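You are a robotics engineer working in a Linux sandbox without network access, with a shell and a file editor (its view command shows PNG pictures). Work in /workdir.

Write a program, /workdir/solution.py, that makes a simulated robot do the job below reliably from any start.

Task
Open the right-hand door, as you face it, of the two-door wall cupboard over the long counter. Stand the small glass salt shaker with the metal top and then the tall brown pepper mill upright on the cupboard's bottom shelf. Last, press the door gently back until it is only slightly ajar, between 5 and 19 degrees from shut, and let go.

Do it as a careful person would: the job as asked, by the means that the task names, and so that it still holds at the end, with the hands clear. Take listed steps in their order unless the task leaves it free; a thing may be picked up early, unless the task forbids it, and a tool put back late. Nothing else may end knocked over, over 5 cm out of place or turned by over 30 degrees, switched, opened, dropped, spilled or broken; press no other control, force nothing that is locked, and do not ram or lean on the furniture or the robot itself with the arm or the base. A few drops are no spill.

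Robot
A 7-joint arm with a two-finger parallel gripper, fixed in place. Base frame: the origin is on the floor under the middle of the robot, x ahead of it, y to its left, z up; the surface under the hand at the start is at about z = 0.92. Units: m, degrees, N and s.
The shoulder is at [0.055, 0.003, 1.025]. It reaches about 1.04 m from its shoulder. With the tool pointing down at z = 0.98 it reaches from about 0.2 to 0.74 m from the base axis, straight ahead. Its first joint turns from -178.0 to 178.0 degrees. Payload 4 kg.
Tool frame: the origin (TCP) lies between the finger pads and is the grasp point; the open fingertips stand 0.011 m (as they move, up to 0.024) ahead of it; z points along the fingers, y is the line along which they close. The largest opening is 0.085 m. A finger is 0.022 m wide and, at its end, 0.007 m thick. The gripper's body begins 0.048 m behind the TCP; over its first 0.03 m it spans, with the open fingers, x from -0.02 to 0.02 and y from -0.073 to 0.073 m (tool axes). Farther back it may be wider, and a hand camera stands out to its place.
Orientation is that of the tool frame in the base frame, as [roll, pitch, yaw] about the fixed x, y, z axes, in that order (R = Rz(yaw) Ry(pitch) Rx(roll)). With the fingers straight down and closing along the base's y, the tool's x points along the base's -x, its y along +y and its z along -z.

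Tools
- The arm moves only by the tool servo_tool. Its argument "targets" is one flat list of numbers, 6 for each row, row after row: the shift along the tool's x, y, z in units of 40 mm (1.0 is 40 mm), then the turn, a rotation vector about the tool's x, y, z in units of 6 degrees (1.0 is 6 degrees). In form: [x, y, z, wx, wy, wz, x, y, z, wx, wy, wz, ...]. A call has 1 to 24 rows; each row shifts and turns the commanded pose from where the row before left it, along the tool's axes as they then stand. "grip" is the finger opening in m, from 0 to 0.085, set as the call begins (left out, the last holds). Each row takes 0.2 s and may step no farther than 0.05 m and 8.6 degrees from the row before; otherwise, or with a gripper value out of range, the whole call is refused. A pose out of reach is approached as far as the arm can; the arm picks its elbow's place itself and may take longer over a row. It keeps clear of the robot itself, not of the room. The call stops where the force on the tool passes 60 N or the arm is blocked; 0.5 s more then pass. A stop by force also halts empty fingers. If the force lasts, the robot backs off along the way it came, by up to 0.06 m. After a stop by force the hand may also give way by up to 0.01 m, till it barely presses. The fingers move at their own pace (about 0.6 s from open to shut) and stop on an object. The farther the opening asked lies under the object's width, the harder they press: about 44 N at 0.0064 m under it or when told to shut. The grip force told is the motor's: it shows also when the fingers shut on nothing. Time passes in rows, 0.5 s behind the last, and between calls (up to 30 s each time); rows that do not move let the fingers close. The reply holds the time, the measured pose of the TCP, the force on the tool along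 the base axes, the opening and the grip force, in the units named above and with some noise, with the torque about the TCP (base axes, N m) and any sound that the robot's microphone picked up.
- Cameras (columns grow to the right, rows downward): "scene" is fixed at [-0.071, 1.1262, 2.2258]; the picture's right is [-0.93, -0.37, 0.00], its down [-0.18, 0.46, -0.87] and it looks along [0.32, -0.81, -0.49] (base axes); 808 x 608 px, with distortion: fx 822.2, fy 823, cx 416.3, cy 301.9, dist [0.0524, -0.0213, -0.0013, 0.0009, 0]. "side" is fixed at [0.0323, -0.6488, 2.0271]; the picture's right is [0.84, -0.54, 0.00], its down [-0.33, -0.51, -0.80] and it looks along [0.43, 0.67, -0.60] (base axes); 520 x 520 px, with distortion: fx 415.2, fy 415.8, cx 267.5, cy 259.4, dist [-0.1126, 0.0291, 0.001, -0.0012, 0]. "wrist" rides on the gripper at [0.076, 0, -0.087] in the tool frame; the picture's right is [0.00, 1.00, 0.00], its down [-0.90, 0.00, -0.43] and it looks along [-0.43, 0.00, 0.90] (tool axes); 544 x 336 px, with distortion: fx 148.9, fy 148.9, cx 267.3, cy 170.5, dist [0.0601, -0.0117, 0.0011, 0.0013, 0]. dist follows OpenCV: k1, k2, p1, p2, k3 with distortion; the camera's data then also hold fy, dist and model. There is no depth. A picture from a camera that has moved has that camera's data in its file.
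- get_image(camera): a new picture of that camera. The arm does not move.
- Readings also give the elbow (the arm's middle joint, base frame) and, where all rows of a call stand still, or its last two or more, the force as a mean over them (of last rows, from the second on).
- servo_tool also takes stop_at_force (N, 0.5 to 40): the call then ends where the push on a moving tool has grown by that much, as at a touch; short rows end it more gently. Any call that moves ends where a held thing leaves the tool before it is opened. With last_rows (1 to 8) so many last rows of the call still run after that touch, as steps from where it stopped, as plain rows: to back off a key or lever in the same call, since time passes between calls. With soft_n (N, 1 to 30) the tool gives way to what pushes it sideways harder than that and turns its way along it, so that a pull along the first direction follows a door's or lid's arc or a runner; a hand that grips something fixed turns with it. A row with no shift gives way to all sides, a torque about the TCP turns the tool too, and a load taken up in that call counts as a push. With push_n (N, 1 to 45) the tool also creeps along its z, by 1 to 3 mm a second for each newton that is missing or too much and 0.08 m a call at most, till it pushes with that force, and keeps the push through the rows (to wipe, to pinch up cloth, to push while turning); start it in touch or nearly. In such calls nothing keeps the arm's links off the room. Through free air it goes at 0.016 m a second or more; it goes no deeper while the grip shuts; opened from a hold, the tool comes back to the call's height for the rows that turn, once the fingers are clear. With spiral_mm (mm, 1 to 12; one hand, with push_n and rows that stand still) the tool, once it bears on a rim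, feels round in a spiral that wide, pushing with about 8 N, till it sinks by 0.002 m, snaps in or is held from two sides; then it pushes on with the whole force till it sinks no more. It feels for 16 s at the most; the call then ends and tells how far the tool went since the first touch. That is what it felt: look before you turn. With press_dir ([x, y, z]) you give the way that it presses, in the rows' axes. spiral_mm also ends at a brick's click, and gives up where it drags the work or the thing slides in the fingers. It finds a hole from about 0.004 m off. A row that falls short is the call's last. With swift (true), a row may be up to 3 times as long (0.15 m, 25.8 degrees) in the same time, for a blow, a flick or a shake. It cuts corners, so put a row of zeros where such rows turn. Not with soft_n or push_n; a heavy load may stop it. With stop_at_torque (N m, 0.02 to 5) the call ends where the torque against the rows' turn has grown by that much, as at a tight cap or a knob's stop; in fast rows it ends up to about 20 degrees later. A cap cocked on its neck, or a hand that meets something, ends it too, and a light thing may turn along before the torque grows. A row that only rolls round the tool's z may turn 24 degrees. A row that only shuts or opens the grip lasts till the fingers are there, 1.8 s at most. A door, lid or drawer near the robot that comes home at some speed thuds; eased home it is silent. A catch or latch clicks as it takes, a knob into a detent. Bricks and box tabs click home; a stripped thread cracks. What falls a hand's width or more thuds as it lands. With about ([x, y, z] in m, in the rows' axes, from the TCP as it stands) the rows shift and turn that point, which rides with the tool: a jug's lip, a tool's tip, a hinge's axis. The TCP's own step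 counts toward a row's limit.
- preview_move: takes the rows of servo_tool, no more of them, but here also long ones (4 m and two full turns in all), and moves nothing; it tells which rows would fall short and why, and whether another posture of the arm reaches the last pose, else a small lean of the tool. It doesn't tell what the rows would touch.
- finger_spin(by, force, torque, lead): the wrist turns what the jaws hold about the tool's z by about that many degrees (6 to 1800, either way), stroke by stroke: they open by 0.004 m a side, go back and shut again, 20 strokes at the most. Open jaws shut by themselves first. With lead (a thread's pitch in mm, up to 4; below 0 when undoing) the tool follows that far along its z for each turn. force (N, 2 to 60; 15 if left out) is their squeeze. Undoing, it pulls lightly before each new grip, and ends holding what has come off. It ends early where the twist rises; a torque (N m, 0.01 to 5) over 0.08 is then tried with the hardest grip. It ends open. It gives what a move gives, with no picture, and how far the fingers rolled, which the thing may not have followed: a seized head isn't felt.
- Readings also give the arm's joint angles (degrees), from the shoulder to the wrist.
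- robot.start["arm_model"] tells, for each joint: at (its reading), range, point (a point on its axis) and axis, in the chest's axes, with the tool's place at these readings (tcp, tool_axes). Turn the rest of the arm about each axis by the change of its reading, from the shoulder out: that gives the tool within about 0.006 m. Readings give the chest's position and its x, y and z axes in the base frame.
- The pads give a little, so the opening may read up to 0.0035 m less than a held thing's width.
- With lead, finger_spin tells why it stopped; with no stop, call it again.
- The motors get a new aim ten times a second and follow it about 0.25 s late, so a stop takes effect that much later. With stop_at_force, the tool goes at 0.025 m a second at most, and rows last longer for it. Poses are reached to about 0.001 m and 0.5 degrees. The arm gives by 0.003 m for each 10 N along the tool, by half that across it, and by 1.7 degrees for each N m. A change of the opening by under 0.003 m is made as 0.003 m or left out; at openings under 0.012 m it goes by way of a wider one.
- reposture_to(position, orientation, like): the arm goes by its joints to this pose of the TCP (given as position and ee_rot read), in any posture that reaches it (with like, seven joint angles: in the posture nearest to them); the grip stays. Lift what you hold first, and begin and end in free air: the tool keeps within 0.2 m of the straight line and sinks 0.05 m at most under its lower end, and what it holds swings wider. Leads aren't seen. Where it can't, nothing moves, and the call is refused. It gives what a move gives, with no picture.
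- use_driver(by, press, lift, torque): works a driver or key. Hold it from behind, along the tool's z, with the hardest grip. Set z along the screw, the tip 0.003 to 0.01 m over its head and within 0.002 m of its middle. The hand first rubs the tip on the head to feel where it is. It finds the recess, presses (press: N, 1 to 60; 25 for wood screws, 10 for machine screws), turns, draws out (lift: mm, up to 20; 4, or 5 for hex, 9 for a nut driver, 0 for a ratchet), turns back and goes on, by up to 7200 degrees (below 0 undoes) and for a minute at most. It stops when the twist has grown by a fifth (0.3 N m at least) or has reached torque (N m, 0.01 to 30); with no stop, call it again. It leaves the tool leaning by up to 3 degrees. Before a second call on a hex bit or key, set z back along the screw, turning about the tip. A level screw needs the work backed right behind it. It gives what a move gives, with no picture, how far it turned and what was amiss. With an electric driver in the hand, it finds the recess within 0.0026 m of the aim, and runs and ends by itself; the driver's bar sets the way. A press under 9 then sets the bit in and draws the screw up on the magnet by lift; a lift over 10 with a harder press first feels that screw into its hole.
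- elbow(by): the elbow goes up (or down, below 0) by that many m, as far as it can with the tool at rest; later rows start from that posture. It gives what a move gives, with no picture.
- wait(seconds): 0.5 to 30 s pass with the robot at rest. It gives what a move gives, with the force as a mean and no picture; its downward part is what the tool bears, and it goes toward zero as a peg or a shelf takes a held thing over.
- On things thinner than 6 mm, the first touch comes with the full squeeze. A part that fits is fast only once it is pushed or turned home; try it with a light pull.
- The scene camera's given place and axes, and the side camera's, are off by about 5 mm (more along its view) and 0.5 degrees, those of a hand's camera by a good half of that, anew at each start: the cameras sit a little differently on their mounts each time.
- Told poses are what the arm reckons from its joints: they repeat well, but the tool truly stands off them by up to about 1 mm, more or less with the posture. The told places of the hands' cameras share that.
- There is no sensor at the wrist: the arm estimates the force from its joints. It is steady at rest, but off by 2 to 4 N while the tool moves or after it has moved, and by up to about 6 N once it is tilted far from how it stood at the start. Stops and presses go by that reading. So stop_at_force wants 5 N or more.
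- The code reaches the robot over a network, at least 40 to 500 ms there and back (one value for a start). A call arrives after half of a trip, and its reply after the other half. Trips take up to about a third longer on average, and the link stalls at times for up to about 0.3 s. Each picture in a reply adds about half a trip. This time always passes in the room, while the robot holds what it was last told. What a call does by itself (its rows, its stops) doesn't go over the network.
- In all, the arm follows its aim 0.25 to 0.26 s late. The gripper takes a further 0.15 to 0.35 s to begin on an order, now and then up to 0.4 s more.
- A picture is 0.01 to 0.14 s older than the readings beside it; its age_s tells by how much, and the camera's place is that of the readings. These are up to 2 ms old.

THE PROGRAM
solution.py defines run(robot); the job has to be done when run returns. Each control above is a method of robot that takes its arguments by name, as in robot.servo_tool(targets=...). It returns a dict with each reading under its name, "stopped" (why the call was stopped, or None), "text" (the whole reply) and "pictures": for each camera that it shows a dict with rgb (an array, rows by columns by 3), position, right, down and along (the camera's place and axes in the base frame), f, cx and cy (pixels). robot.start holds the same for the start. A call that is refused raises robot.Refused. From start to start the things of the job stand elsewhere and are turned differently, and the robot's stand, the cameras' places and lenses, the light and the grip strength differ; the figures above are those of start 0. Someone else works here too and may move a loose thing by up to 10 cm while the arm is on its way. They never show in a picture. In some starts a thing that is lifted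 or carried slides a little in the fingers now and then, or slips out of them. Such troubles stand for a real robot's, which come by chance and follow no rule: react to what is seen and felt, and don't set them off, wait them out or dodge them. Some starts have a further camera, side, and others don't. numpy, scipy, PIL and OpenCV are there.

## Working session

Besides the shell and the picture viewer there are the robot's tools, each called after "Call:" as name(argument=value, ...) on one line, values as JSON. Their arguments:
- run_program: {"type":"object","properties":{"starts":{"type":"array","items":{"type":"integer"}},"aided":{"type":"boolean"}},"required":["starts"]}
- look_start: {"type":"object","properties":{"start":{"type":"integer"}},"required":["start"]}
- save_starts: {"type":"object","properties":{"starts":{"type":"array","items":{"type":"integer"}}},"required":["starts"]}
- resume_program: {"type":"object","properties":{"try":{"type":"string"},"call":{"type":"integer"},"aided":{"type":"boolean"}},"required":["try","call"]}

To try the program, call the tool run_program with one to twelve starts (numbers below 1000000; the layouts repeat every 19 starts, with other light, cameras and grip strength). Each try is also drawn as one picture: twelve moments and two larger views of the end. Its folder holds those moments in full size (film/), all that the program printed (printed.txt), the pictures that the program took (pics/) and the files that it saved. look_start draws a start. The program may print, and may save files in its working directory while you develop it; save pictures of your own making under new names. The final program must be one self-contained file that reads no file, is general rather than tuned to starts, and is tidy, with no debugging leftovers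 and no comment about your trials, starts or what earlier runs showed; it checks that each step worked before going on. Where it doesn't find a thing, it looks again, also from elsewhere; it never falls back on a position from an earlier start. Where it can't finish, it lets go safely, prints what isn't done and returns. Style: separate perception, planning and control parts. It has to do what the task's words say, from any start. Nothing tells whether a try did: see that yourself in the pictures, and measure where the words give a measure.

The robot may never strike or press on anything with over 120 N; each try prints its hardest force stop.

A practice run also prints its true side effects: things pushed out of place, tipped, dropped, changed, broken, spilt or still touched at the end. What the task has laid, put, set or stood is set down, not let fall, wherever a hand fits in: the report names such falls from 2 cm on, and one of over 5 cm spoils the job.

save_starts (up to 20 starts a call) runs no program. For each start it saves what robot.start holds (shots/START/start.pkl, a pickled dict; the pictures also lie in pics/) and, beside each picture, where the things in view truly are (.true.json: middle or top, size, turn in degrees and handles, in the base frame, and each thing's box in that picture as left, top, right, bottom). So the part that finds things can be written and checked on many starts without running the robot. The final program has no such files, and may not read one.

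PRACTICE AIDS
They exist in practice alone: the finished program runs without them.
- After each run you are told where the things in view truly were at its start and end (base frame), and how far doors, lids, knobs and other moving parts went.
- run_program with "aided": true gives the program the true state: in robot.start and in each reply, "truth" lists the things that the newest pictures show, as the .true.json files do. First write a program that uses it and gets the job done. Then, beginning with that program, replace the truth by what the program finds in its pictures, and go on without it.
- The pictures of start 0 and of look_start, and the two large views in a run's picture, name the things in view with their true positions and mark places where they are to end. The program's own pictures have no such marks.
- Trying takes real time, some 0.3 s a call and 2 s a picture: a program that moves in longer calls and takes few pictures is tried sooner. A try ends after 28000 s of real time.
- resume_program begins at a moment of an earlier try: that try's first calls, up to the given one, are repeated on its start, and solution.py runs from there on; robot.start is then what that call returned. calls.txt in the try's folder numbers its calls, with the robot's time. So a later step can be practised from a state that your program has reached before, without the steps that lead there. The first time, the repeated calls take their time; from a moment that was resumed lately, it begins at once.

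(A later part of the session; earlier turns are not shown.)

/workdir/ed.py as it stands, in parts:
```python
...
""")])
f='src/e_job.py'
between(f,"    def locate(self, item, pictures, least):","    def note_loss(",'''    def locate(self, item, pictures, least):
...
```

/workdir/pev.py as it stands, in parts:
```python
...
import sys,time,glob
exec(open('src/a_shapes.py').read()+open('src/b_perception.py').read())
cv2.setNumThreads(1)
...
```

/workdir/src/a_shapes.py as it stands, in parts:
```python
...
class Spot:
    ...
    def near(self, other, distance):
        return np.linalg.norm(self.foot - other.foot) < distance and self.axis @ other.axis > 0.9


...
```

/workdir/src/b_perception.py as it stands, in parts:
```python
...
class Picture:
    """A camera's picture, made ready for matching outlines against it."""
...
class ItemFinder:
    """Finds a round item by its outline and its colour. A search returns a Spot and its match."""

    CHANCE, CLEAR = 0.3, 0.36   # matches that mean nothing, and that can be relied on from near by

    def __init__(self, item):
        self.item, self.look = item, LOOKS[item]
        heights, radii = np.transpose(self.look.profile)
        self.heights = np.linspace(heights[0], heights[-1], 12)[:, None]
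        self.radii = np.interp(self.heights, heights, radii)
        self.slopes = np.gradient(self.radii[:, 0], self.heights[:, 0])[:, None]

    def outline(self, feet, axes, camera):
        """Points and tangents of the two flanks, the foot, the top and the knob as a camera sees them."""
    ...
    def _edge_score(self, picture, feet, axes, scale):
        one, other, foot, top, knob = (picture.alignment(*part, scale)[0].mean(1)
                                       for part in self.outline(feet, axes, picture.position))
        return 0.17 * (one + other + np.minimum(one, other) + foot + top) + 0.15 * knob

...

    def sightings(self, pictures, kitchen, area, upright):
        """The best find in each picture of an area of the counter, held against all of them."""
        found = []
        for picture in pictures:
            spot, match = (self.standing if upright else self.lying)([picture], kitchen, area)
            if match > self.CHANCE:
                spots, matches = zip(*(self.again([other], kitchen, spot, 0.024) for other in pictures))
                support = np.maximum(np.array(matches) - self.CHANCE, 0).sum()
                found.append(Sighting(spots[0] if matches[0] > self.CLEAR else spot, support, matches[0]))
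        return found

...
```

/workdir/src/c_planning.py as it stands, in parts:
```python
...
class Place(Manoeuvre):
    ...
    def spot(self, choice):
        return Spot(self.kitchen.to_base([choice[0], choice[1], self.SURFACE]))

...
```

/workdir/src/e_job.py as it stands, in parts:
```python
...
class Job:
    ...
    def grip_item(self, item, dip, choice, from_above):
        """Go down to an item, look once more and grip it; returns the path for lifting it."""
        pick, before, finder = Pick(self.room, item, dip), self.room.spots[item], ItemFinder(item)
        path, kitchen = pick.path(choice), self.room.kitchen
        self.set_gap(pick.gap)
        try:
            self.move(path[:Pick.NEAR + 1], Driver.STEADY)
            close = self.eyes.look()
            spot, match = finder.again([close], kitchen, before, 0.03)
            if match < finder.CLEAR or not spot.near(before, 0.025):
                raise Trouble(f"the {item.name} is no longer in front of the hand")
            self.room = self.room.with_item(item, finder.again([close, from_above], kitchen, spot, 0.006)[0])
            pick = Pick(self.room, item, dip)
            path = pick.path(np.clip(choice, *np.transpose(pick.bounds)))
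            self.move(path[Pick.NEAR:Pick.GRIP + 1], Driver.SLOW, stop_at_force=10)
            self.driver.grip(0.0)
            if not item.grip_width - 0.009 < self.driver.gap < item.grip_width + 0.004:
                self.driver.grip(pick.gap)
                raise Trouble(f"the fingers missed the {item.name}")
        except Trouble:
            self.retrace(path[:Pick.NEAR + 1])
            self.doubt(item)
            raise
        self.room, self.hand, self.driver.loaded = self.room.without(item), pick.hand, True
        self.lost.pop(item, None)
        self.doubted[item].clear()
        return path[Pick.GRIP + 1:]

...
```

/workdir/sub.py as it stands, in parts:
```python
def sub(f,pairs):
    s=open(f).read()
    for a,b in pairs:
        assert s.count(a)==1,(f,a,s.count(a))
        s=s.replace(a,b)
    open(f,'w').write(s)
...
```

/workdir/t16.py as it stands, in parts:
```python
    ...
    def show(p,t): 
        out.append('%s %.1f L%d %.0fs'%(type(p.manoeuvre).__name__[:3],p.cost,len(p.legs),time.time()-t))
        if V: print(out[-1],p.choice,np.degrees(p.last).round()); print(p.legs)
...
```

```bash
cd /workdir; cat src/c_planning.py | sed -n 341,640p; cat src/d_control.py
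```

```text
        legs, zeros = np.empty(len(q), object), np.zeros(len(q))
        legs.fill(())
        return cls(q.copy(), poses.copy(), zeros + costs, np.arange(len(q)), legs, zeros)

    def __getitem__(self, index):
        return Trials(*(values[index] for values in vars(self).values()))

    def __add__(self, other):
        return Trials(*map(np.concatenate, zip(vars(self).values(), vars(other).values())))

    @property
    def alive(self):
        return np.isfinite(self.cost)

    def thinned(self):
        """The cheapest of each group of trials that end in much the same posture."""
        order = np.argsort(self.cost)
        return self[order[np.unique(np.round(self.q[order] / 0.45), axis=0, return_index=True)[1]]]


class Rehearsal:
    """Works out what the arm will do on its way to a manoeuvre and in it, and what that costs."""

    LEAST_GAP, TRAVEL_GAP, GOOD_GAP = 0.006, 0.018, 0.035
    LEAST_SLACK, TRAVEL_SLACK = 5 * DEG, 10 * DEG

    def __init__(self, arm, room, hand, manoeuvre, postures):
        self.arm, self.room, self.hand, self.manoeuvre = arm, room, hand, manoeuvre
        self.clearance = Clearance(room, hand, aloft=True)
        self.effort = 2.0 if hand.item else 1.0
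        # A way may begin in a tighter spot than it would choose.
        self.least_gaps = np.minimum(self.TRAVEL_GAP, self.clearance(arm.forward(postures)).min(0) - 0.003)
        self.least_slack = min(self.TRAVEL_SLACK, arm.slack(postures).min() - 2 * DEG)

    def _step(self, trials, index, q, poses, clearance, door=None, travelling=True):
        """Move some trials on to poses near by; returns how strained they are there."""
        q, links, error, ease = self.arm.solve(q, poses, 2)
        gaps, slack = clearance(links, door), self.arm.slack(q)
        good = (error < 0.002) & (ease > 0.02) & (np.abs(q - trials.q[index]).max(1) < 25 * DEG)
        if travelling:
            good &= (gaps > self.least_gaps).all(1) & (slack > self.least_slack)
            gaps = gaps - 0.015
        else:
            good &= (gaps.min(1) > self.LEAST_GAP) & (slack > self.LEAST_SLACK)
        trials.q[index], trials.pose[index] = q, poses
        trials.cost[index[~good]] = np.inf
        return (((np.maximum(self.GOOD_GAP - gaps, 0) / 0.02) ** 3).sum(1)
                + (np.maximum(22 * DEG - slack, 0) / (10 * DEG)) ** 2
                + (np.maximum(0.08 - ease, 0) / 0.03) ** 2)

    def travel(self, trials, legs):
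        """Add a leg to each trial."""
        for k, leg in enumerate(legs):
            trials.legs[k] += (leg,)
        self._glide(trials, legs[:, :5])
        self._swivel(trials, legs[:, 5])

    def _glide(self, trials, ends):
        begins, span = trials.pose.copy(), ends - trials.pose
        trials.cost += self.effort * (travel_cost(span) + 0.1)
        counts = np.ceil(np.maximum(np.linalg.norm(span[:, :3], axis=1) / 0.045,
                                    np.linalg.norm(span[:, 3:], axis=1) / (9 * DEG)))
        for step in range(1, int(counts.max()) + 1):
            index = np.flatnonzero(trials.alive & (counts >= step))
            if not len(index):
                break
            poses = begins[index] + span[index] * (step / counts[index, None])
            strain = self._step(trials, index, trials.q[index], poses, self.clearance)
            strain += np.maximum(-poses[:, 0], 0) / 0.03        # the hand keeps in front of the robot
            if self.hand.item:      # a load is carried over the counter rather than the floor
                strain += np.maximum(COUNTER_FRONT + 0.15 - self.room.kitchen.from_base(poses[:, :3])[:, 0], 0) / 0.05
            trials.cost[index] += 0.15 * strain

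    def _swivel(self, trials, heights):
        index = np.flatnonzero(trials.alive & np.isfinite(heights))
        trials.cost[index] += 0.25 * self.effort
        for _ in range(24):
            height, direction, rate = self.arm.swivel(trials.q[index])
            rise = heights[index] - height
            busy = np.abs(rise) > 0.004
            trials.cost[index[busy & (rate < 0.008)]] = np.inf
            busy &= trials.alive[index]
            index, turn = index[busy], np.clip(rise[busy] / rate[busy], -0.2, 0.2)
            if not len(index):
                return
            moved = trials.q[index] + turn[:, None] * direction[busy]
            strain = self._step(trials, index, moved, trials.pose[index], self.clearance)
            trials.cost[index] += 0.15 * strain + 0.2 * self.effort * np.abs(turn)
        trials.cost[index] = np.inf

    def perform(self, trials, choices, begin=0):
        """Let each trial do the manoeuvre with its choice, from a step on."""
        paths, doors = self.manoeuvre.path(choices), self.manoeuvre.doors(choices)
        worst = np.zeros(len(choices))
        for step, stage in list(enumerate(self.manoeuvre.stages(self.room)))[begin:]:
            index = np.flatnonzero(trials.alive)
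            if not len(index):
                break
            strain = self._step(trials, index, trials.q[index], paths[index, step], Clearance(*stage),
                                None if doors is None else doors[index, step], travelling=False)
            trials.cost[index] += strain / paths.shape[1]
            worst[index] = np.maximum(worst[index], strain)
        trials.cost += 0.5 * worst + self.manoeuvre.dislike(choices)


def travel_cost(span):
    return np.linalg.norm(span[..., :3], axis=-1) + 0.25 * np.linalg.norm(span[..., 3:5], axis=-1)


class Planner:
    """Chooses how to do a manoeuvre and how to get there, by rehearsing many ways."""

    JOINT_WEIGHTS = np.array([1.0, 1.2, 0.7, 1.0, 0.5, 0.7, 0.35])
    PATIENCE, MOST_GROWTHS = 3, 40
    FAIR_TRAVEL, REGRIP_COST = 8.0, 7.0
    VIA_SPREAD, HIGHEST_VIA = np.array([0.12, 0.12, 0.12, 0.5, 0.35]), 1.85

    def __init__(self, arm):
        self.arm = arm
        self.random = np.random.default_rng(0)

    def options(self, room, manoeuvre, count=1800):
        """Good ways to do a manoeuvre from unlike postures, however the arm got there; the best first."""
        low, high = np.array(manoeuvre.bounds).T
        hand = manoeuvre.stages(room)[0][1]
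        rehearsal = Rehearsal(self.arm, room, hand, manoeuvre, self.arm.rest[None])
        arrival = rehearsal.clearance
        found = []
        for spread in (0.0, 0.2, 0.1):
            if found:
                parents = self.random.choice(found, count // 3)
                choices = self.random.normal([option.choice for option in parents], spread * (high - low))
                choices = np.clip(choices, low, high)
                seeds = self.random.normal([option.first for option in parents], 2 * spread)
            else:
                choices = self.random.uniform(low, high, (count, len(low)))
                seeds = self.random.uniform(*self.arm.limits.T, (count, 7))
            poses = manoeuvre.path(choices)[:, 0]
            first, links, _, _ = self.arm.solve(seeds, poses, 16)
            can_arrive = (arrival(links).min(1) > Rehearsal.TRAVEL_GAP) & (self.arm.slack(first) > Rehearsal.TRAVEL_SLACK)
            trials = Trials.begin(first, poses, np.where(can_arrive, 0.0, np.inf))
            rehearsal.perform(trials, choices)
            found += [Option(*row) for row in zip(trials.cost, choices, first) if np.isfinite(row[0])]
            found = self._unlike(found, lambda option: option.first, 24)
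        return found

    @staticmethod
    def _unlike(candidates, posture, most):
        kept = []
        for candidate in sorted(candidates, key=lambda candidate: candidate.cost):
            if all(np.abs(posture(candidate) - posture(other)).max() > 0.7 for other in kept):
                kept.append(candidate)
                if len(kept) == most:
                    break
        return kept

    def plans(self, room, hand, manoeuvre, options, starts, count=700):
        """Plans that end in unlike postures, the best first. starts are the Trials to set out from."""
        if not options:
            return []
        rehearsal = Rehearsal(self.arm, room, hand, manoeuvre, starts.q)
        tree, found, thrift = starts + starts[:0], [], 1.0
        for growth in range(self.MOST_GROWTHS):
            found += self._finish(rehearsal, self._aim(rehearsal, tree, options, thrift, count))
            best = min([plan.cost for plan in found], default=np.inf)
            if best < starts.cost.min() + options[0].cost + rehearsal.effort * (0.5 + 0.4 * growth):
                break
            tree += self._advance(rehearsal, self._aim(rehearsal, tree, options, thrift, count))
            if not found and growth >= self.PATIENCE:       # a long way round will have to do
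                tree, thrift = tree + self._roam(rehearsal, tree, count), 0.7 * thrift
            tree = tree.thinned()
        found = self._unlike(found, lambda plan: plan.last, 8)
        for spread in (0.6, 0.4, 0.2) * (1 if thrift == 1 else 3) if found else ():
            best = found[0]
            shorter = [replace(best, legs=np.delete(best.legs, k, 0)) for k in range(len(best.legs) - 1)]
            for plan in [best] + shorter:
                found += self._vary(rehearsal, starts, plan, spread, count // (3 if plan is best else 12))
            found = self._unlike(found, lambda plan: plan.last, 8)
        return found

    def _aim(self, rehearsal, tree, options, thrift, count):
        """Promising pairs of a trial and an option: the trials, and the choices, poses and postures."""
        choices, firsts = (np.array([getattr(option, name) for option in options]) for name in ("choice", "first"))
        goals = np.repeat(rehearsal.manoeuvre.path(choices)[None, :, 0], len(tree.q), 0)
        goals[..., 3] = nearest_turn(goals[..., 3], tree.pose[:, None, 3])
        costs = (thrift * (tree.cost[:, None] + [option.cost for option in options])
                 + 0.4 * np.sqrt(tree.tries / 4)[:, None] + rehearsal.effort * travel_cost(goals - tree.pose[:, None])
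                 + 0.8 * np.linalg.norm((firsts - tree.q[:, None]) * self.JOINT_WEIGHTS, axis=2))
        odds = 1.0 / (0.7 + costs - costs.min()).ravel() ** 4
        trial, option = np.unravel_index(self.random.choice(odds.size, count, p=odds / odds.sum()), costs.shape)
        np.add.at(tree.tries, trial, 1)
        goals = goals[trial, option]
        turn = goals[:, 3] - tree.pose[trial, 3]
        goals[:, 3] -= 2 * np.pi * np.sign(turn) * (self.random.random(count) < 0.5 * np.abs(turn) / np.pi - 0.1)
        return tree[trial], choices[option], goals, firsts[option]

    def _advance(self, rehearsal, aims):
        """Trials that go one leg farther, about towards the manoeuvre."""
        trials, _, goals, _ = aims
        share = self.random.uniform(-0.6, 1.0, (len(goals), 1))
        share = np.where(self.random.random(goals.shape) < (0, 0, 0, 0.3, 0.3), self.random.uniform(-0.6, 1.4, goals.shape), share)
        return self._branch(rehearsal, trials, trials.pose + np.clip(share, 0, 1) * (goals - trials.pose))

    def _roam(self, rehearsal, tree, count):
        """Trials that go one leg farther in any direction, mostly from where few have been."""
        _, cells, crowds = np.unique(np.round(tree.q[:, :3] / 0.45), axis=0, return_inverse=True, return_counts=True)
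        odds = 1.0 / crowds[cells.ravel()] ** 2
        trials = tree[self.random.choice(odds.size, count, p=odds / odds.sum())]
        return self._branch(rehearsal, trials, trials.pose)

    def _branch(self, rehearsal, trials, poses):
        """Those of the trials that get to somewhere near the poses, some with a change of the elbow's height."""
        count = len(poses)
        vias = self.random.normal(poses, self.random.uniform(0.2, 2.0, (count, 1)) * self.VIA_SPREAD)
        vias[:, 2] = np.minimum(vias[:, 2], self.HIGHEST_VIA)
        stay = self.random.random(count) < 0.1
        vias[stay] = trials.pose[stay]
        heights = self.arm.swivel(trials.q)[0] + self.random.normal(0, 0.1, count)
        heights[~stay & (self.random.random(count) < 0.6)] = np.nan
        rehearsal.travel(trials, np.c_[self._level(rehearsal.hand, vias, trials.pose), heights])
        trials.tries[:] = 0
        return trials[trials.alive]

    @staticmethod
    def _level(hand, poses, before):
        """The poses with a held item about upright, or at least no less so than before."""
        if hand.item:
            poses[..., 4] = np.clip(poses[..., 4], hand.dip - 12 * DEG, np.maximum(hand.dip + 12 * DEG, before[..., 4]))
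        return poses

    def _finish(self, rehearsal, aims):
        """Plans in which the trials go straight on to the manoeuvre."""
        trials, choices, goals, firsts = aims
        choices = self._jitter(rehearsal.manoeuvre, choices, 0.25 * self.random.random((len(goals), 1)) ** 2)
        heights = self.random.normal(self.arm.swivel(firsts)[0], 0.02)
        heights[self.random.random(len(goals)) < 0.5] = np.nan
        return self._conclude(rehearsal, trials, np.c_[goals, heights], choices)

    def _jitter(self, manoeuvre, choices, spread):
        low, high = np.array(manoeuvre.bounds).T
        return np.clip(self.random.normal(choices, spread * (high - low)), low, high)

    def _conclude(self, rehearsal, trials, legs, choices):
        """Plans from trials with a last leg, which is bent to end where the manoeuvre begins."""
        goals = rehearsal.manoeuvre.path(choices)[:, 0]
        goals[:, 3] = nearest_turn(goals[:, 3], legs[:, 3])
        rehearsal.travel(trials, np.c_[goals, legs[:, 5]])
        rehearsal.perform(trials, choices)
        return [Plan(trials.cost[k], rehearsal.manoeuvre, choices[k], np.array(trials.legs[k]), trials.q[k],
                     trials.origin[k]) for k in np.flatnonzero(trials.alive)]

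    def _vary(self, rehearsal, starts, plan, spread, count):
        """Plans much like the given one; the first that is tried is the plan itself."""
        spread = spread * np.linspace(0, 1, count)[:, None]
        trials = starts[np.full(count, plan.origin)]
        legs = self.random.normal(plan.legs, spread[:, None] * np.r_[self.VIA_SPREAD, 0.1])
        for k in range(len(plan.legs) - 1):
            rehearsal.travel(trials, self._level(rehearsal.hand, legs[:, k], trials.pose))
        return self._conclude(rehearsal, trials, legs[:, -1], self._jitter(plan.manoeuvre, plan.choice, spread / 2))

    def _ways(self, room, item, dips, put):
        """Pairs of a pick and a put that the arm can do, each with its options and after its least cost."""
        ways = []
        for first in (Pick(room, item, dip) for dip in dips):
            second = put(room.without(item), first.hand)
            options = self.options(room, first)
            onward = options and self.options(room.without(item), second)
            if onward:
                ways.append((options[0].cost + onward[0].cost, first, options, second, onward))
        return sorted(ways, key=lambda way: way[0])

    def handling(self, room, item, start, aside=False):
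        """Plans to pick an item, and to put it on the shelf or else aside, where it can be gripped better."""
        best, best_cost = None, np.inf
        direct = item.dips if room.spots[item].upright else item.dips + Pick.RISING_DIPS
        kinds = ((() if aside else direct, Place, 0.0), (item.dips[:2] + Pick.STEEP_DIPS, SetDown, self.REGRIP_COST))
        for dips, put, bother in kinds:
            for least, first, options, second, onward in self._ways(room, item, dips, put):
                if best_cost < least + bother + self.FAIR_TRAVEL:
                    break
                picks = self.plans(room, Hand(), first, options, start)
                ends = picks and Trials.begin(*zip(*[(plan.last, plan.path[-1], plan.cost) for plan in picks]))
                puts = picks and self.plans(room.without(item), first.hand, second, onward, ends)
                if puts and puts[0].cost + bother < best_cost:
                    best, best_cost = (picks[puts[0].origin], puts[0]), puts[0].cost + bother
            if best_cost < self.REGRIP_COST + self.FAIR_TRAVEL:
                break
        if not best:
            raise Trouble(f"there is no way to take the {item.name} from where it is")
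        return best

    def review(self, room, hand, plan, start, count=1):
        """The plan, or with count > 1 the best one like it, as it goes from start; None if it fails."""
        rehearsal = Rehearsal(self.arm, room, hand, plan.manoeuvre, start.q)
        found = self._vary(rehearsal, start, replace(plan, origin=0), 0.2, count)
        return min(found, key=lambda plan: plan.cost, default=None)


# ======================================================================================
# Control
# ======================================================================================

class Driver:
    """Moves the arm, keeps its latest readings, and notices when a held item is lost."""

    MOST_ROWS, ROW_SHIFT, ROW_TURN = 24, 0.04, 6 * DEG      # the servo's limit and units
    BRISK, STEADY, SLOW, FEELING = 0.03, 0.018, 0.008, 0.001    # strides: the shift in one row
    TURN_PER_STRIDE = 200 * DEG
    GIVE = 0.00015              # how far the arm yields to each newton across the tool

    def __init__(self, robot):
        self.robot, self.reading = robot, robot.start
        self.loaded = False
        self.pose = np.zeros(5)
        self.anchor()

    @property
    def frame(self):
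        """The TCP and the tool's axes as they read."""
        turn = Rotation.from_euler("xyz", self.reading["ee_rot"], degrees=True)
        return np.array(self.reading["position"]), turn.as_matrix()

    @property
    def posture(self):
        return np.radians(self.reading["joint angles"])

    @property
    def gap(self):
        return self.reading["finger_gap"]

    @property
    def force(self):
        return np.array(self.reading["force"])

    def anchor(self):
        """Take the pose as it reads for the one commanded."""
        self.aim = tcp, tool = self.frame
        yaw = nearest_turn(np.arctan2(tool[0, 1], -tool[1, 1]), self.pose[3])
        self.pose = np.r_[tcp, yaw, np.arctan2(-tool[2, 2], tool[2, 0])]

    def _note(self, reading):
        self.reading = reading
        if reading["stopped"]:
            self.anchor()
        if self.loaded and (self.gap < 0.02 or "left the tool" in (reading["stopped"] or "")):
            self.loaded = False
            raise Slipped("the item slipped out of the fingers")

    def rest(self, seconds=0.5):
        self._note(self.robot.wait(seconds=seconds))

    def grip(self, gap):
        self.loaded = False
        self._note(self.robot.servo_tool(targets=[0.0] * 24, grip=float(gap)))

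    def raise_elbow(self, by):
        self._note(self.robot.elbow(by=float(by)))
        self.anchor()

    def glide(self, poses, stride, **options):
        """Run the tool straight from pose to pose. Tells whether it got to the last one."""
        steps, turn = [self.pose], max(stride * self.TURN_PER_STRIDE, 2 * DEG)
        for pose in np.atleast_2d(poses):
            span = pose - steps[-1]
            count = int(max(np.linalg.norm(span[:3]) / stride, np.linalg.norm(span[3:]) / turn)) + 1
            steps += list(steps_between(steps[-1], pose, count))
        for k in range(1, len(steps), self.MOST_ROWS):
            rows = np.concatenate([self._row(pose) for pose in steps[k:k + self.MOST_ROWS]])
            self._note(self.robot.servo_tool(targets=rows.tolist(), **options))
            if self.reading["stopped"] or np.linalg.norm(self.frame[0] - self.aim[0]) > 0.015:
                self.anchor()
                return False
        return True

    def _row(self, pose):
        """The servo's row that takes the commanded pose on to the given one."""
        tcp, tool = self.aim
        self.pose, self.aim = pose, (pose[:3], pose_axes(pose))
        turn = Rotation.from_matrix(tool.T @ self.aim[1]).as_rotvec()
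        return np.r_[(pose[:3] - tcp) @ tool / self.ROW_SHIFT, turn / self.ROW_TURN]

    def follow(self, poses, stride, **options):
        """Glide along a path that begins near by, whatever whole turns its yaw is counted with."""
        poses = np.atleast_2d(poses)
        self.pose = np.r_[self.pose[:3], nearest_turn(self.pose[3], poses[0, 3]), self.pose[4]]
        return self.glide(poses, stride, **options)

    def lower_till_borne(self, pose, leeway):
        """Lower the load towards a pose, and by the leeway beyond, till something bears it. Tells whether it does."""
        for _ in range(6):
            self.rest()
            height = self.frame[0][2]
            if self.follow(shifted(pose, up=-leeway), self.FEELING, stop_at_force=6):
                return False
            # A stop well above the pose counts only if the tool gets no farther when tried again.
            reached = self.frame[0][2]
            if reached < pose[2] + 0.003 or reached > height - 0.004:
                return True
        return False

    def swing(self, poses, hinge, least_gap):
        """Take a gripped handle along its arc, yielding where it pulls towards the hinge or away from it."""
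        free, offset = self.force, np.zeros(5)
        for piece in np.array_split(poses, 5):
            if not self.follow(piece + offset, self.STEADY) or self.gap < least_gap:
                return False
            outward = unit((self.pose[:3] - hinge) * [1.0, 1.0, 0.0])
            push = (self.force - free) @ outward
            offset[:3] += self.GIVE * (push - np.clip(push, -3, 3)) * outward
        return True
```

```bash
cd /workdir; grep -v Errno o1.txt | awk '{print $8, $6, $11, $13, $1, $2, $4}' | sort -n | awk 'NR<=14' ; echo rivals; grep -v Errno o1.txt | awk '{print $13, $11, $1, $2}' | sort -n -r | head -6; grep -n -B8 -A3 "again m0.0" runs/013_start70/log.txt | cut -c1-170 | head -40; grep -n -A2 "again m0.4" runs/015_start71/log.txt | cut -c1-170; cat sub.py build.sh sm.sh
```

```text
0.00 0.00 m edge 012_start64 salt 58.3
0.00 0.00 m edge 012_start64 salt 58.3
0.00 0.00 m edge 012_start64 salt 58.3
0.01 0.07 m edge 013_start70 salt 5.9
0.05 0.43 m edge 015_start71 salt 12.0
0.26 0.44 m edge 012_start73 salt 3.7
0.28 0.53 m edge 011_start58 salt 3.8
0.28 0.63 m edge 012_start81 salt 1.5
0.29 0.42 m edge 011_start57 salt 1.5
0.29 0.50 m edge 013_start70 salt 2.4
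0.30 0.65 m edge 011_start59 salt 4.1
0.30 0.67 m edge 013_start70 salt 1.1
0.31 0.57 m edge 011_start54 salt 1.5
0.31 0.67 m edge 012_start63 salt 5.0
rivals
edge m 016_start85 salt
edge m 016_start85 pepp
edge m 016_start84 salt
edge m 016_start84 pepp
edge m 016_start83 salt
edge m 016_start83 pepp
def sub(f,pairs):
    s=open(f).read()
    for a,b in pairs:
        assert s.count(a)==1,(f,a,s.count(a))
        s=s.replace(a,b)
    open(f,'w').write(s)
def between(f,a,b,new):
    s=open(f).read(); i=s.index(a); j=s.index(b,i) if b else len(s)
    open(f,'w').write(s[:i]+new+s[j:])
#!/bin/bash
# build.sh final | spy [NOSIDE] [DROPS]
cd /workdir; cat src/[a-e]_*.py > solution.py
if [ "$1" = spy ]; then printf '\nNOSIDE=%s; DROPS=%s\n' "${2:-False}" "${3:-()}" >> solution.py; cat spy.py >> solution.py; fi
python -m py_compile solution.py && python -m pyflakes solution.py 2>/dev/null | head
#!/bin/bash
# compact summary of the logs of one batch
for d in runs/$1_start*; do echo "== $d $(tail -1 $d/log.txt)"; grep -E '^\*|PRINT|FORCED|REFUSED|Error|stopped' $d/log.txt | grep -vE 'review n1|review n250.*-> [A-Z][a-z]+ c|changed by as much as was ask.*XX' | grep -vE "${2:-^$}" | sed -E 's/np\.float64//g; s/\(.err., array//; s/ [0-9.]+s$//' | cut -c1-${3:-150}; done
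```

```bash
cd /workdir; python3 - <<'E'
from sub import *
sub('src/b_perception.py',[('''    def sightings(self, pictures, kitchen, area, upright):''','''    def outlined(self, picture, spot):
        """Whether a close picture shows the item's outline at a spot. Against the light, its colour doesn't show."""
        return self._edge_score(picture, spot.foot[None], spot.axis[None], Picture.FINE)[0] > self.OUTLINED

    def sightings(self, pictures, kitchen, area, upright):'''),
('''    CHANCE, CLEAR = 0.3, 0.36   # matches that mean nothing, and that can be relied on from near by
''','''    CHANCE, CLEAR = 0.3, 0.36   # matches that mean nothing, and that can be relied on from near by
    OUTLINED = 0.24             # a match of the edges alone that can be relied on from very near
''')])
sub('src/e_job.py',[('''            if match < finder.CLEAR or not spot.near(before, 0.025):''','''            if not (match > finder.CLEAR or finder.outlined(close, spot)) or not spot.near(before, 0.025):''')])
E
./build.sh spy 2
```

```text
(no output)
```

Call:
run_program(starts=[86,87,88,89,90,91,92,93])

```text
start 86: the program ran to its end; ended at 222 s after 76 calls; force stops 0; side effects: none; picture: runs/017_start86/film.png
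truly, at the start (base frame, m): right pantry cupboard door middle [0.627, 0.101, 1.818], turned to 0.0 degrees (shut 0.0, open 108.0); salt shaker middle [0.372, 0.252, 0.964], turned 20.0 degrees; pepper mill middle [0.293, 0.014, 1.01], turned 4.0 degrees; stoneware mixing bowl middle [0.59, 0.0, 0.977], turned -90.0 degrees; trivet middle [0.55, -0.25, 0.929], turned -82.0 degrees; dial middle [0.725, -0.18, 0.968], turned to 0.0 degrees (shut 0.0, open 355.0); kitchen timer middle [0.725, -0.18, 0.937], turned -105.0 degrees; kitchen scale tare button middle [0.491, 0.187, 0.939], slid to -0.0 (shut 0.0, open 0.002); lid middle [0.86, 0.0, 1.051], turned -98.0 degrees; measuring jug middle [0.55, -0.45, 0.992], turned -104.0 degrees; kitchen scale middle [0.575, 0.245, 0.929], turned -88.0 degrees; fragrant rice box middle [0.87, -0.14, 1.005], turned -85.0 degrees; tomato puree carton middle [0.86, 0.0, 0.986], turned -98.0 degrees; lid middle [0.88, 0.095, 1.014], turned -74.0 degrees
truly, at the end (base frame, m): right pantry cupboard door middle [0.586, 0.098, 1.818], turned to 11.9 degrees (shut 0.0, open 108.0); salt shaker middle [0.719, 0.221, 1.522], turned -48.0 degrees; pepper mill middle [0.716, 0.116, 1.568], turned -77.0 degrees
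truly, parts that move: right pantry cupboard door turns from 0 (shut) to 108 (open) degrees: 0 at the start, 0 to 99.9 on the way, 11.9 at the end; dial turns from 0 (shut) to 355 (open) degrees: 0 at the start, 0 to 0 on the way, 0 at the end; kitchen scale tare button slides from 0 (shut) to 2 (open) mm: -0 at the start, -0 to -0 on the way, -0 at the end; left pantry cupboard door turns from 0 (shut) to 108 (open) degrees: 0 at the start, 0 to 0 on the way, 0 at the end
Done: both are on the shelf and the door is ajar.

start 87: the program ran to its end; ended at 279 s after 99 calls; force stops 0; side effects: none; picture: runs/017_start87/film.png
truly, at the start (base frame, m): right pantry cupboard door middle [0.627, 0.001, 1.818], turned to 0.0 degrees (shut 0.0, open 108.0); salt shaker middle [0.339, 0.338, 0.964], turned -89.0 degrees; pepper mill middle [0.36, 0.129, 1.01], turned 163.0 degrees; kitchen scale tare button middle [0.491, 0.087, 0.939], slid to -0.0 (shut 0.0, open 0.002); kitchen scale middle [0.575, 0.145, 0.929], turned -88.0 degrees; stoneware mixing bowl middle [0.59, -0.1, 0.977], turned -90.0 degrees; serving spoon middle [0.61, 0.278, 0.931], turned 2.0 degrees; pepper top middle [0.522, 0.378, 0.944], turned -90.0 degrees; hollowed pepper middle [0.63, 0.385, 0.961], turned -53.0 degrees; lid middle [0.868, 0.095, 1.014], turned -86.0 degrees; lid middle [0.88, 0.155, 1.014], turned -98.0 degrees; lid middle [0.86, -0.065, 1.051], turned -98.0 degrees; lid middle [0.88, 0.03, 1.014], turned -74.0 degrees; lid middle [0.865, 0.25, 1.201], turned -80.0 degrees; spice jar middle [0.868, 0.095, 0.97], turned -86.0 degrees; olive oil bottle middle [0.865, 0.25, 1.064], turned -80.0 degrees
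truly, at the end (base frame, m): right pantry cupboard door middle [0.586, -0.002, 1.818], turned to 11.6 degrees (shut 0.0, open 108.0); salt shaker middle [0.713, 0.098, 1.522], turned -89.0 degrees; pepper mill middle [0.715, 0.001, 1.568], turned 73.0 degrees
truly, parts that move: right pantry cupboard door turns from 0 (shut) to 108 (open) degrees: 0 at the start, 0 to 99.4 on the way, 11.6 at the end; kitchen scale tare button slides from 0 (shut) to 2 (open) mm: -0 at the start, -0 to -0 on the way, -0 at the end; left pantry cupboard door turns from 0 (shut) to 108 (open) degrees: 0 at the start, 0 to 0 on the way, 0 at the end; top prep unit drawer slides from 0 (shut) to 595 (open) mm: 0 at the start, 0 to 0 on the way, 0 at the end; second prep unit drawer slides from 0 (shut) to 595 (open) mm: 0 at the start, 0 to 0 on the way, 0 at the end; oven dial turns from 0 (shut) to 260 (open) degrees: 0 at the start, 0 to 0 on the way, 0 at the end; dial turns from 0 (shut) to 355 (open) degrees: 0 at the start, 0 to 0 on the way, 0 at the end
Trouble: the item slipped out of the fingers.
Done: both are on the shelf and the door is ajar.

start 88: the program ran to its end; ended at 208 s after 76 calls; force stops 0; side effects: none; picture: runs/017_start88/film.png
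truly, at the start (base frame, m): right pantry cupboard door middle [0.727, 0.301, 1.818], turned to 0.0 degrees (shut 0.0, open 108.0); salt shaker middle [0.34, 0.475, 0.964], turned -1.0 degrees; pepper mill middle [0.516, 0.249, 1.01], turned 160.0 degrees; trivet middle [0.65, -0.05, 0.929], turned -82.0 degrees; stoneware mixing bowl middle [0.69, 0.2, 0.977], turned -90.0 degrees; measuring jug middle [0.65, -0.25, 0.992], turned -104.0 degrees
truly, at the end (base frame, m): right pantry cupboard door middle [0.684, 0.298, 1.818], turned to 12.2 degrees (shut 0.0, open 108.0); salt shaker middle [0.777, 0.319, 1.522], turned 8.0 degrees; pepper mill middle [0.787, 0.227, 1.568], turned -169.0 degrees
truly, parts that move: right pantry cupboard door turns from 0 (shut) to 108 (open) degrees: 0 at the start, 0 to 99.9 on the way, 12.2 at the end; dial turns from 0 (shut) to 355 (open) degrees: 0 at the start, 0 to 0 on the way, 0 at the end; left pantry cupboard door turns from 0 (shut) to 108 (open) degrees: 0 at the start, 0 to 0 on the way, 0 at the end; kitchen scale tare button slides from 0 (shut) to 2 (open) mm: -0 at the start, -0 to -0 on the way, -0 at the end; top prep unit drawer slides from 0 (shut) to 595 (open) mm: 0 at the start, 0 to 0 on the way, 0 at the end
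Done: both are on the shelf and the door is ajar.

start 89: the program ran to its end; ended at 219 s after 82 calls; force stops 0; side effects: none; picture: runs/017_start89/film.png
truly, at the start (base frame, m): right pantry cupboard door middle [0.655, 0.302, 1.818], turned to 0.0 degrees (shut 0.0, open 108.0); salt shaker middle [0.56, 0.074, 0.964], turned -63.0 degrees; pepper mill middle [0.397, -0.028, 1.01], turned -140.0 degrees; kitchen scale tare button middle [0.498, 0.267, 0.939], slid to -0.0 (shut 0.0, open 0.002); stoneware mixing bowl middle [0.7, 0.205, 0.977], turned -45.0 degrees
truly, at the end (base frame, m): right pantry cupboard door middle [0.629, 0.274, 1.818], turned to 11.2 degrees (shut 0.0, open 108.0); pepper mill middle [0.726, 0.364, 1.568], turned -164.0 degrees
truly, parts that move: right pantry cupboard door turns from 0 (shut) to 108 (open) degrees: 0 at the start, 0 to 88 on the way, 11.2 at the end; kitchen scale tare button slides from 0 (shut) to 2 (open) mm: -0 at the start, -0 to -0 on the way, -0 at the end; left pantry cupboard door turns from 0 (shut) to 108 (open) degrees: 0 at the start, 0 to 0 on the way, 0 at the end; dial turns from 0 (shut) to 355 (open) degrees: 0 at the start, 0 to 0 on the way, 0 at the end
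Done: both are on the shelf and the door is ajar.

start 90: the program ran to its end; ended at 280 s after 87 calls; force stops 0; side effects: none; picture: runs/017_start90/film.png
truly, at the start (base frame, m): right pantry cupboard door middle [0.627, 0.001, 1.818], turned to 0.0 degrees (shut 0.0, open 108.0); salt shaker middle [0.223, -0.01, 0.964], turned 97.0 degrees; pepper mill middle [0.265, -0.131, 1.01], turned 5.0 degrees; kitchen scale tare button middle [0.491, 0.087, 0.939], slid to -0.0 (shut 0.0, open 0.002); stoneware mixing bowl middle [0.59, -0.1, 0.977], turned -90.0 degrees; kitchen scale middle [0.575, 0.145, 0.929], turned -88.0 degrees; trivet middle [0.55, -0.35, 0.929], turned -82.0 degrees; serving spoon middle [0.61, 0.278, 0.931], turned 2.0 degrees; pepper top middle [0.522, 0.378, 0.944], turned -90.0 degrees
truly, at the end (base frame, m): right pantry cupboard door middle [0.589, -0.001, 1.818], turned to 10.9 degrees (shut 0.0, open 108.0); salt shaker middle [0.715, 0.094, 1.522], turned -171.0 degrees; pepper mill middle [0.713, -0.005, 1.568], turned -38.0 degrees
truly, parts that move: right pantry cupboard door turns from 0 (shut) to 108 (open) degrees: 0 at the start, 0 to 100.7 on the way, 10.9 at the end; kitchen scale tare button slides from 0 (shut) to 2 (open) mm: -0 at the start, -0 to -0 on the way, -0 at the end; dial turns from 0 (shut) to 355 (open) degrees: 0 at the start, 0 to 0 on the way, 0 at the end; left pantry cupboard door turns from 0 (shut) to 108 (open) degrees: 0 at the start, 0 to 0 on the way, 0 at the end
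Done: both are on the shelf and the door is ajar.

start 91: the program ran to its end; ended at 219 s after 78 calls; force stops 0; side effects: none; picture: runs/017_start91/film.png
truly, at the start (base frame, m): right pantry cupboard door middle [0.677, 0.051, 1.818], turned to 0.0 degrees (shut 0.0, open 108.0); salt shaker middle [0.327, 0.204, 0.964], turned 171.0 degrees; pepper mill middle [0.323, -0.091, 1.01], turned -108.0 degrees; kitchen scale tare button middle [0.541, 0.137, 0.939], slid to -0.0 (shut 0.0, open 0.002); stoneware mixing bowl middle [0.64, -0.05, 0.977], turned -90.0 degrees; kitchen scale middle [0.625, 0.195, 0.929], turned -88.0 degrees; serving spoon middle [0.66, 0.328, 0.931], turned 2.0 degrees; pepper top middle [0.572, 0.428, 0.944], turned -90.0 degrees; trivet middle [0.6, -0.3, 0.929], turned -82.0 degrees; hollowed pepper middle [0.68, 0.435, 0.961], turned -53.0 degrees; lid middle [0.918, 0.092, 1.014], turned -86.0 degrees; dial middle [0.775, -0.23, 0.968], turned to 0.0 degrees (shut 0.0, open 355.0); lid middle [0.91, -0.068, 1.051], turned -98.0 degrees
truly, at the end (base frame, m): right pantry cupboard door middle [0.637, 0.048, 1.818], turned to 11.6 degrees (shut 0.0, open 108.0); salt shaker middle [0.733, 0.17, 1.522], turned 70.0 degrees; pepper mill middle [0.769, 0.011, 1.568], turned -158.0 degrees
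truly, parts that move: right pantry cupboard door turns from 0 (shut) to 108 (open) degrees: 0 at the start, 0 to 99.9 on the way, 11.6 at the end; kitchen scale tare button slides from 0 (shut) to 2 (open) mm: -0 at the start, -0 to -0 on the way, -0 at the end; dial turns from 0 (shut) to 355 (open) degrees: 0 at the start, 0 to 0 on the way, 0 at the end; left pantry cupboard door turns from 0 (shut) to 108 (open) degrees: 0 at the start, 0 to 0 on the way, 0 at the end
Done: both are on the shelf and the door is ajar.

start 92: the program ran to its end; ended at 596 s after 170 calls; force stops 0; side effects: jug tipped; jug was pushed out of place; picture: runs/017_start92/film.png
truly, at the start (base frame, m): right pantry cupboard door middle [0.577, 0.151, 1.818], turned to 0.0 degrees (shut 0.0, open 108.0); salt shaker middle [0.239, -0.065, 0.964], turned 172.0 degrees; pepper mill middle [0.187, -0.137, 1.01], turned 91.0 degrees; stoneware mixing bowl middle [0.54, 0.05, 0.977], turned -90.0 degrees; trivet middle [0.5, -0.2, 0.929], turned -82.0 degrees; kitchen scale tare button middle [0.441, 0.237, 0.939], slid to -0.0 (shut 0.0, open 0.002); dial middle [0.675, -0.13, 0.968], turned to 0.0 degrees (shut 0.0, open 355.0); kitchen timer middle [0.675, -0.13, 0.937], turned -105.0 degrees; measuring jug middle [0.5, -0.4, 0.992], turned -104.0 degrees; lid middle [0.767, -0.06, 1.051], turned -98.0 degrees; tomato puree carton middle [0.767, -0.06, 0.986], turned -98.0 degrees; kitchen scale middle [0.525, 0.295, 0.929], turned -88.0 degrees; lid middle [0.787, 0.035, 1.014], turned -74.0 degrees; lid middle [0.775, 0.1, 1.014], turned -86.0 degrees
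truly, at the end (base frame, m): right pantry cupboard door middle [0.538, 0.149, 1.818], turned to 11.1 degrees (shut 0.0, open 108.0); salt shaker middle [0.645, 0.247, 1.522], turned -63.0 degrees; pepper mill middle [0.669, 0.096, 1.568], turned -80.0 degrees
truly, parts that move: right pantry cupboard door turns from 0 (shut) to 108 (open) degrees: 0 at the start, 0 to 100.4 on the way, 11.1 at the end; kitchen scale tare button slides from 0 (shut) to 2 (open) mm: -0 at the start, -0 to -0 on the way, -0 at the end; dial turns from 0 (shut) to 355 (open) degrees: 0 at the start, 0 to 0 on the way, 0 at the end; left pantry cupboard door turns from 0 (shut) to 108 (open) degrees: 0 at the start, 0 to 0 on the way, 0 at the end
Trouble: the item slipped out of the fingers.
Trouble: the item slipped out of the fingers.
Trouble: the pepper mill isn't where it seemed to be.
Trouble: the hand met something.
Trouble: the pepper mill isn't where it seemed to be.
Trouble: the hand met something.
Done: both are on the shelf and the door is ajar.

start 93: the program ran to its end; ended at 290 s after 99 calls; force stops 0; side effects: none; picture: runs/017_start93/film.png
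truly, at the start (base frame, m): right pantry cupboard door middle [0.627, -0.099, 1.818], turned to 0.0 degrees (shut 0.0, open 108.0); salt shaker middle [0.298, -0.245, 0.964], turned -106.0 degrees; pepper mill middle [0.3, -0.489, 1.01], turned 58.0 degrees; kitchen scale tare button middle [0.491, -0.013, 0.939], slid to -0.0 (shut 0.0, open 0.002); stoneware mixing bowl middle [0.59, -0.2, 0.977], turned -90.0 degrees; kitchen scale middle [0.575, 0.045, 0.929], turned -88.0 degrees; serving spoon middle [0.61, 0.178, 0.931], turned 2.0 degrees; lid middle [0.88, -0.135, 1.014], turned -98.0 degrees; lid middle [0.868, -0.195, 1.014], turned -86.0 degrees; dial middle [0.725, -0.38, 0.968], turned to 0.0 degrees (shut 0.0, open 355.0); trivet middle [0.55, -0.45, 0.929], turned -82.0 degrees; pepper top middle [0.522, 0.278, 0.944], turned -90.0 degrees; kitchen timer middle [0.725, -0.38, 0.937], turned -105.0 degrees; spice jar middle [0.88, -0.135, 0.97], turned -98.0 degrees; spice jar middle [0.868, -0.195, 0.97], turned -86.0 degrees; hollowed pepper middle [0.63, 0.285, 0.961], turned -53.0 degrees
truly, at the end (base frame, m): right pantry cupboard door middle [0.587, -0.101, 1.818], turned to 11.3 degrees (shut 0.0, open 108.0); pepper mill middle [0.688, -0.095, 1.568], turned 148.0 degrees
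truly, parts that move: right pantry cupboard door turns from 0 (shut) to 108 (open) degrees: 0 at the start, 0 to 89.8 on the way, 11.3 at the end; kitchen scale tare button slides from 0 (shut) to 2 (open) mm: -0 at the start, -0 to -0 on the way, -0 at the end; dial turns from 0 (shut) to 355 (open) degrees: 0 at the start, 0 to 0 on the way, 0 at the end; left pantry cupboard door turns from 0 (shut) to 108 (open) degrees: 0 at the start, 0 to 0 on the way, 0 at the end
Trouble: the item slipped out of the fingers.
Done: both are on the shelf and the door is ajar.
```

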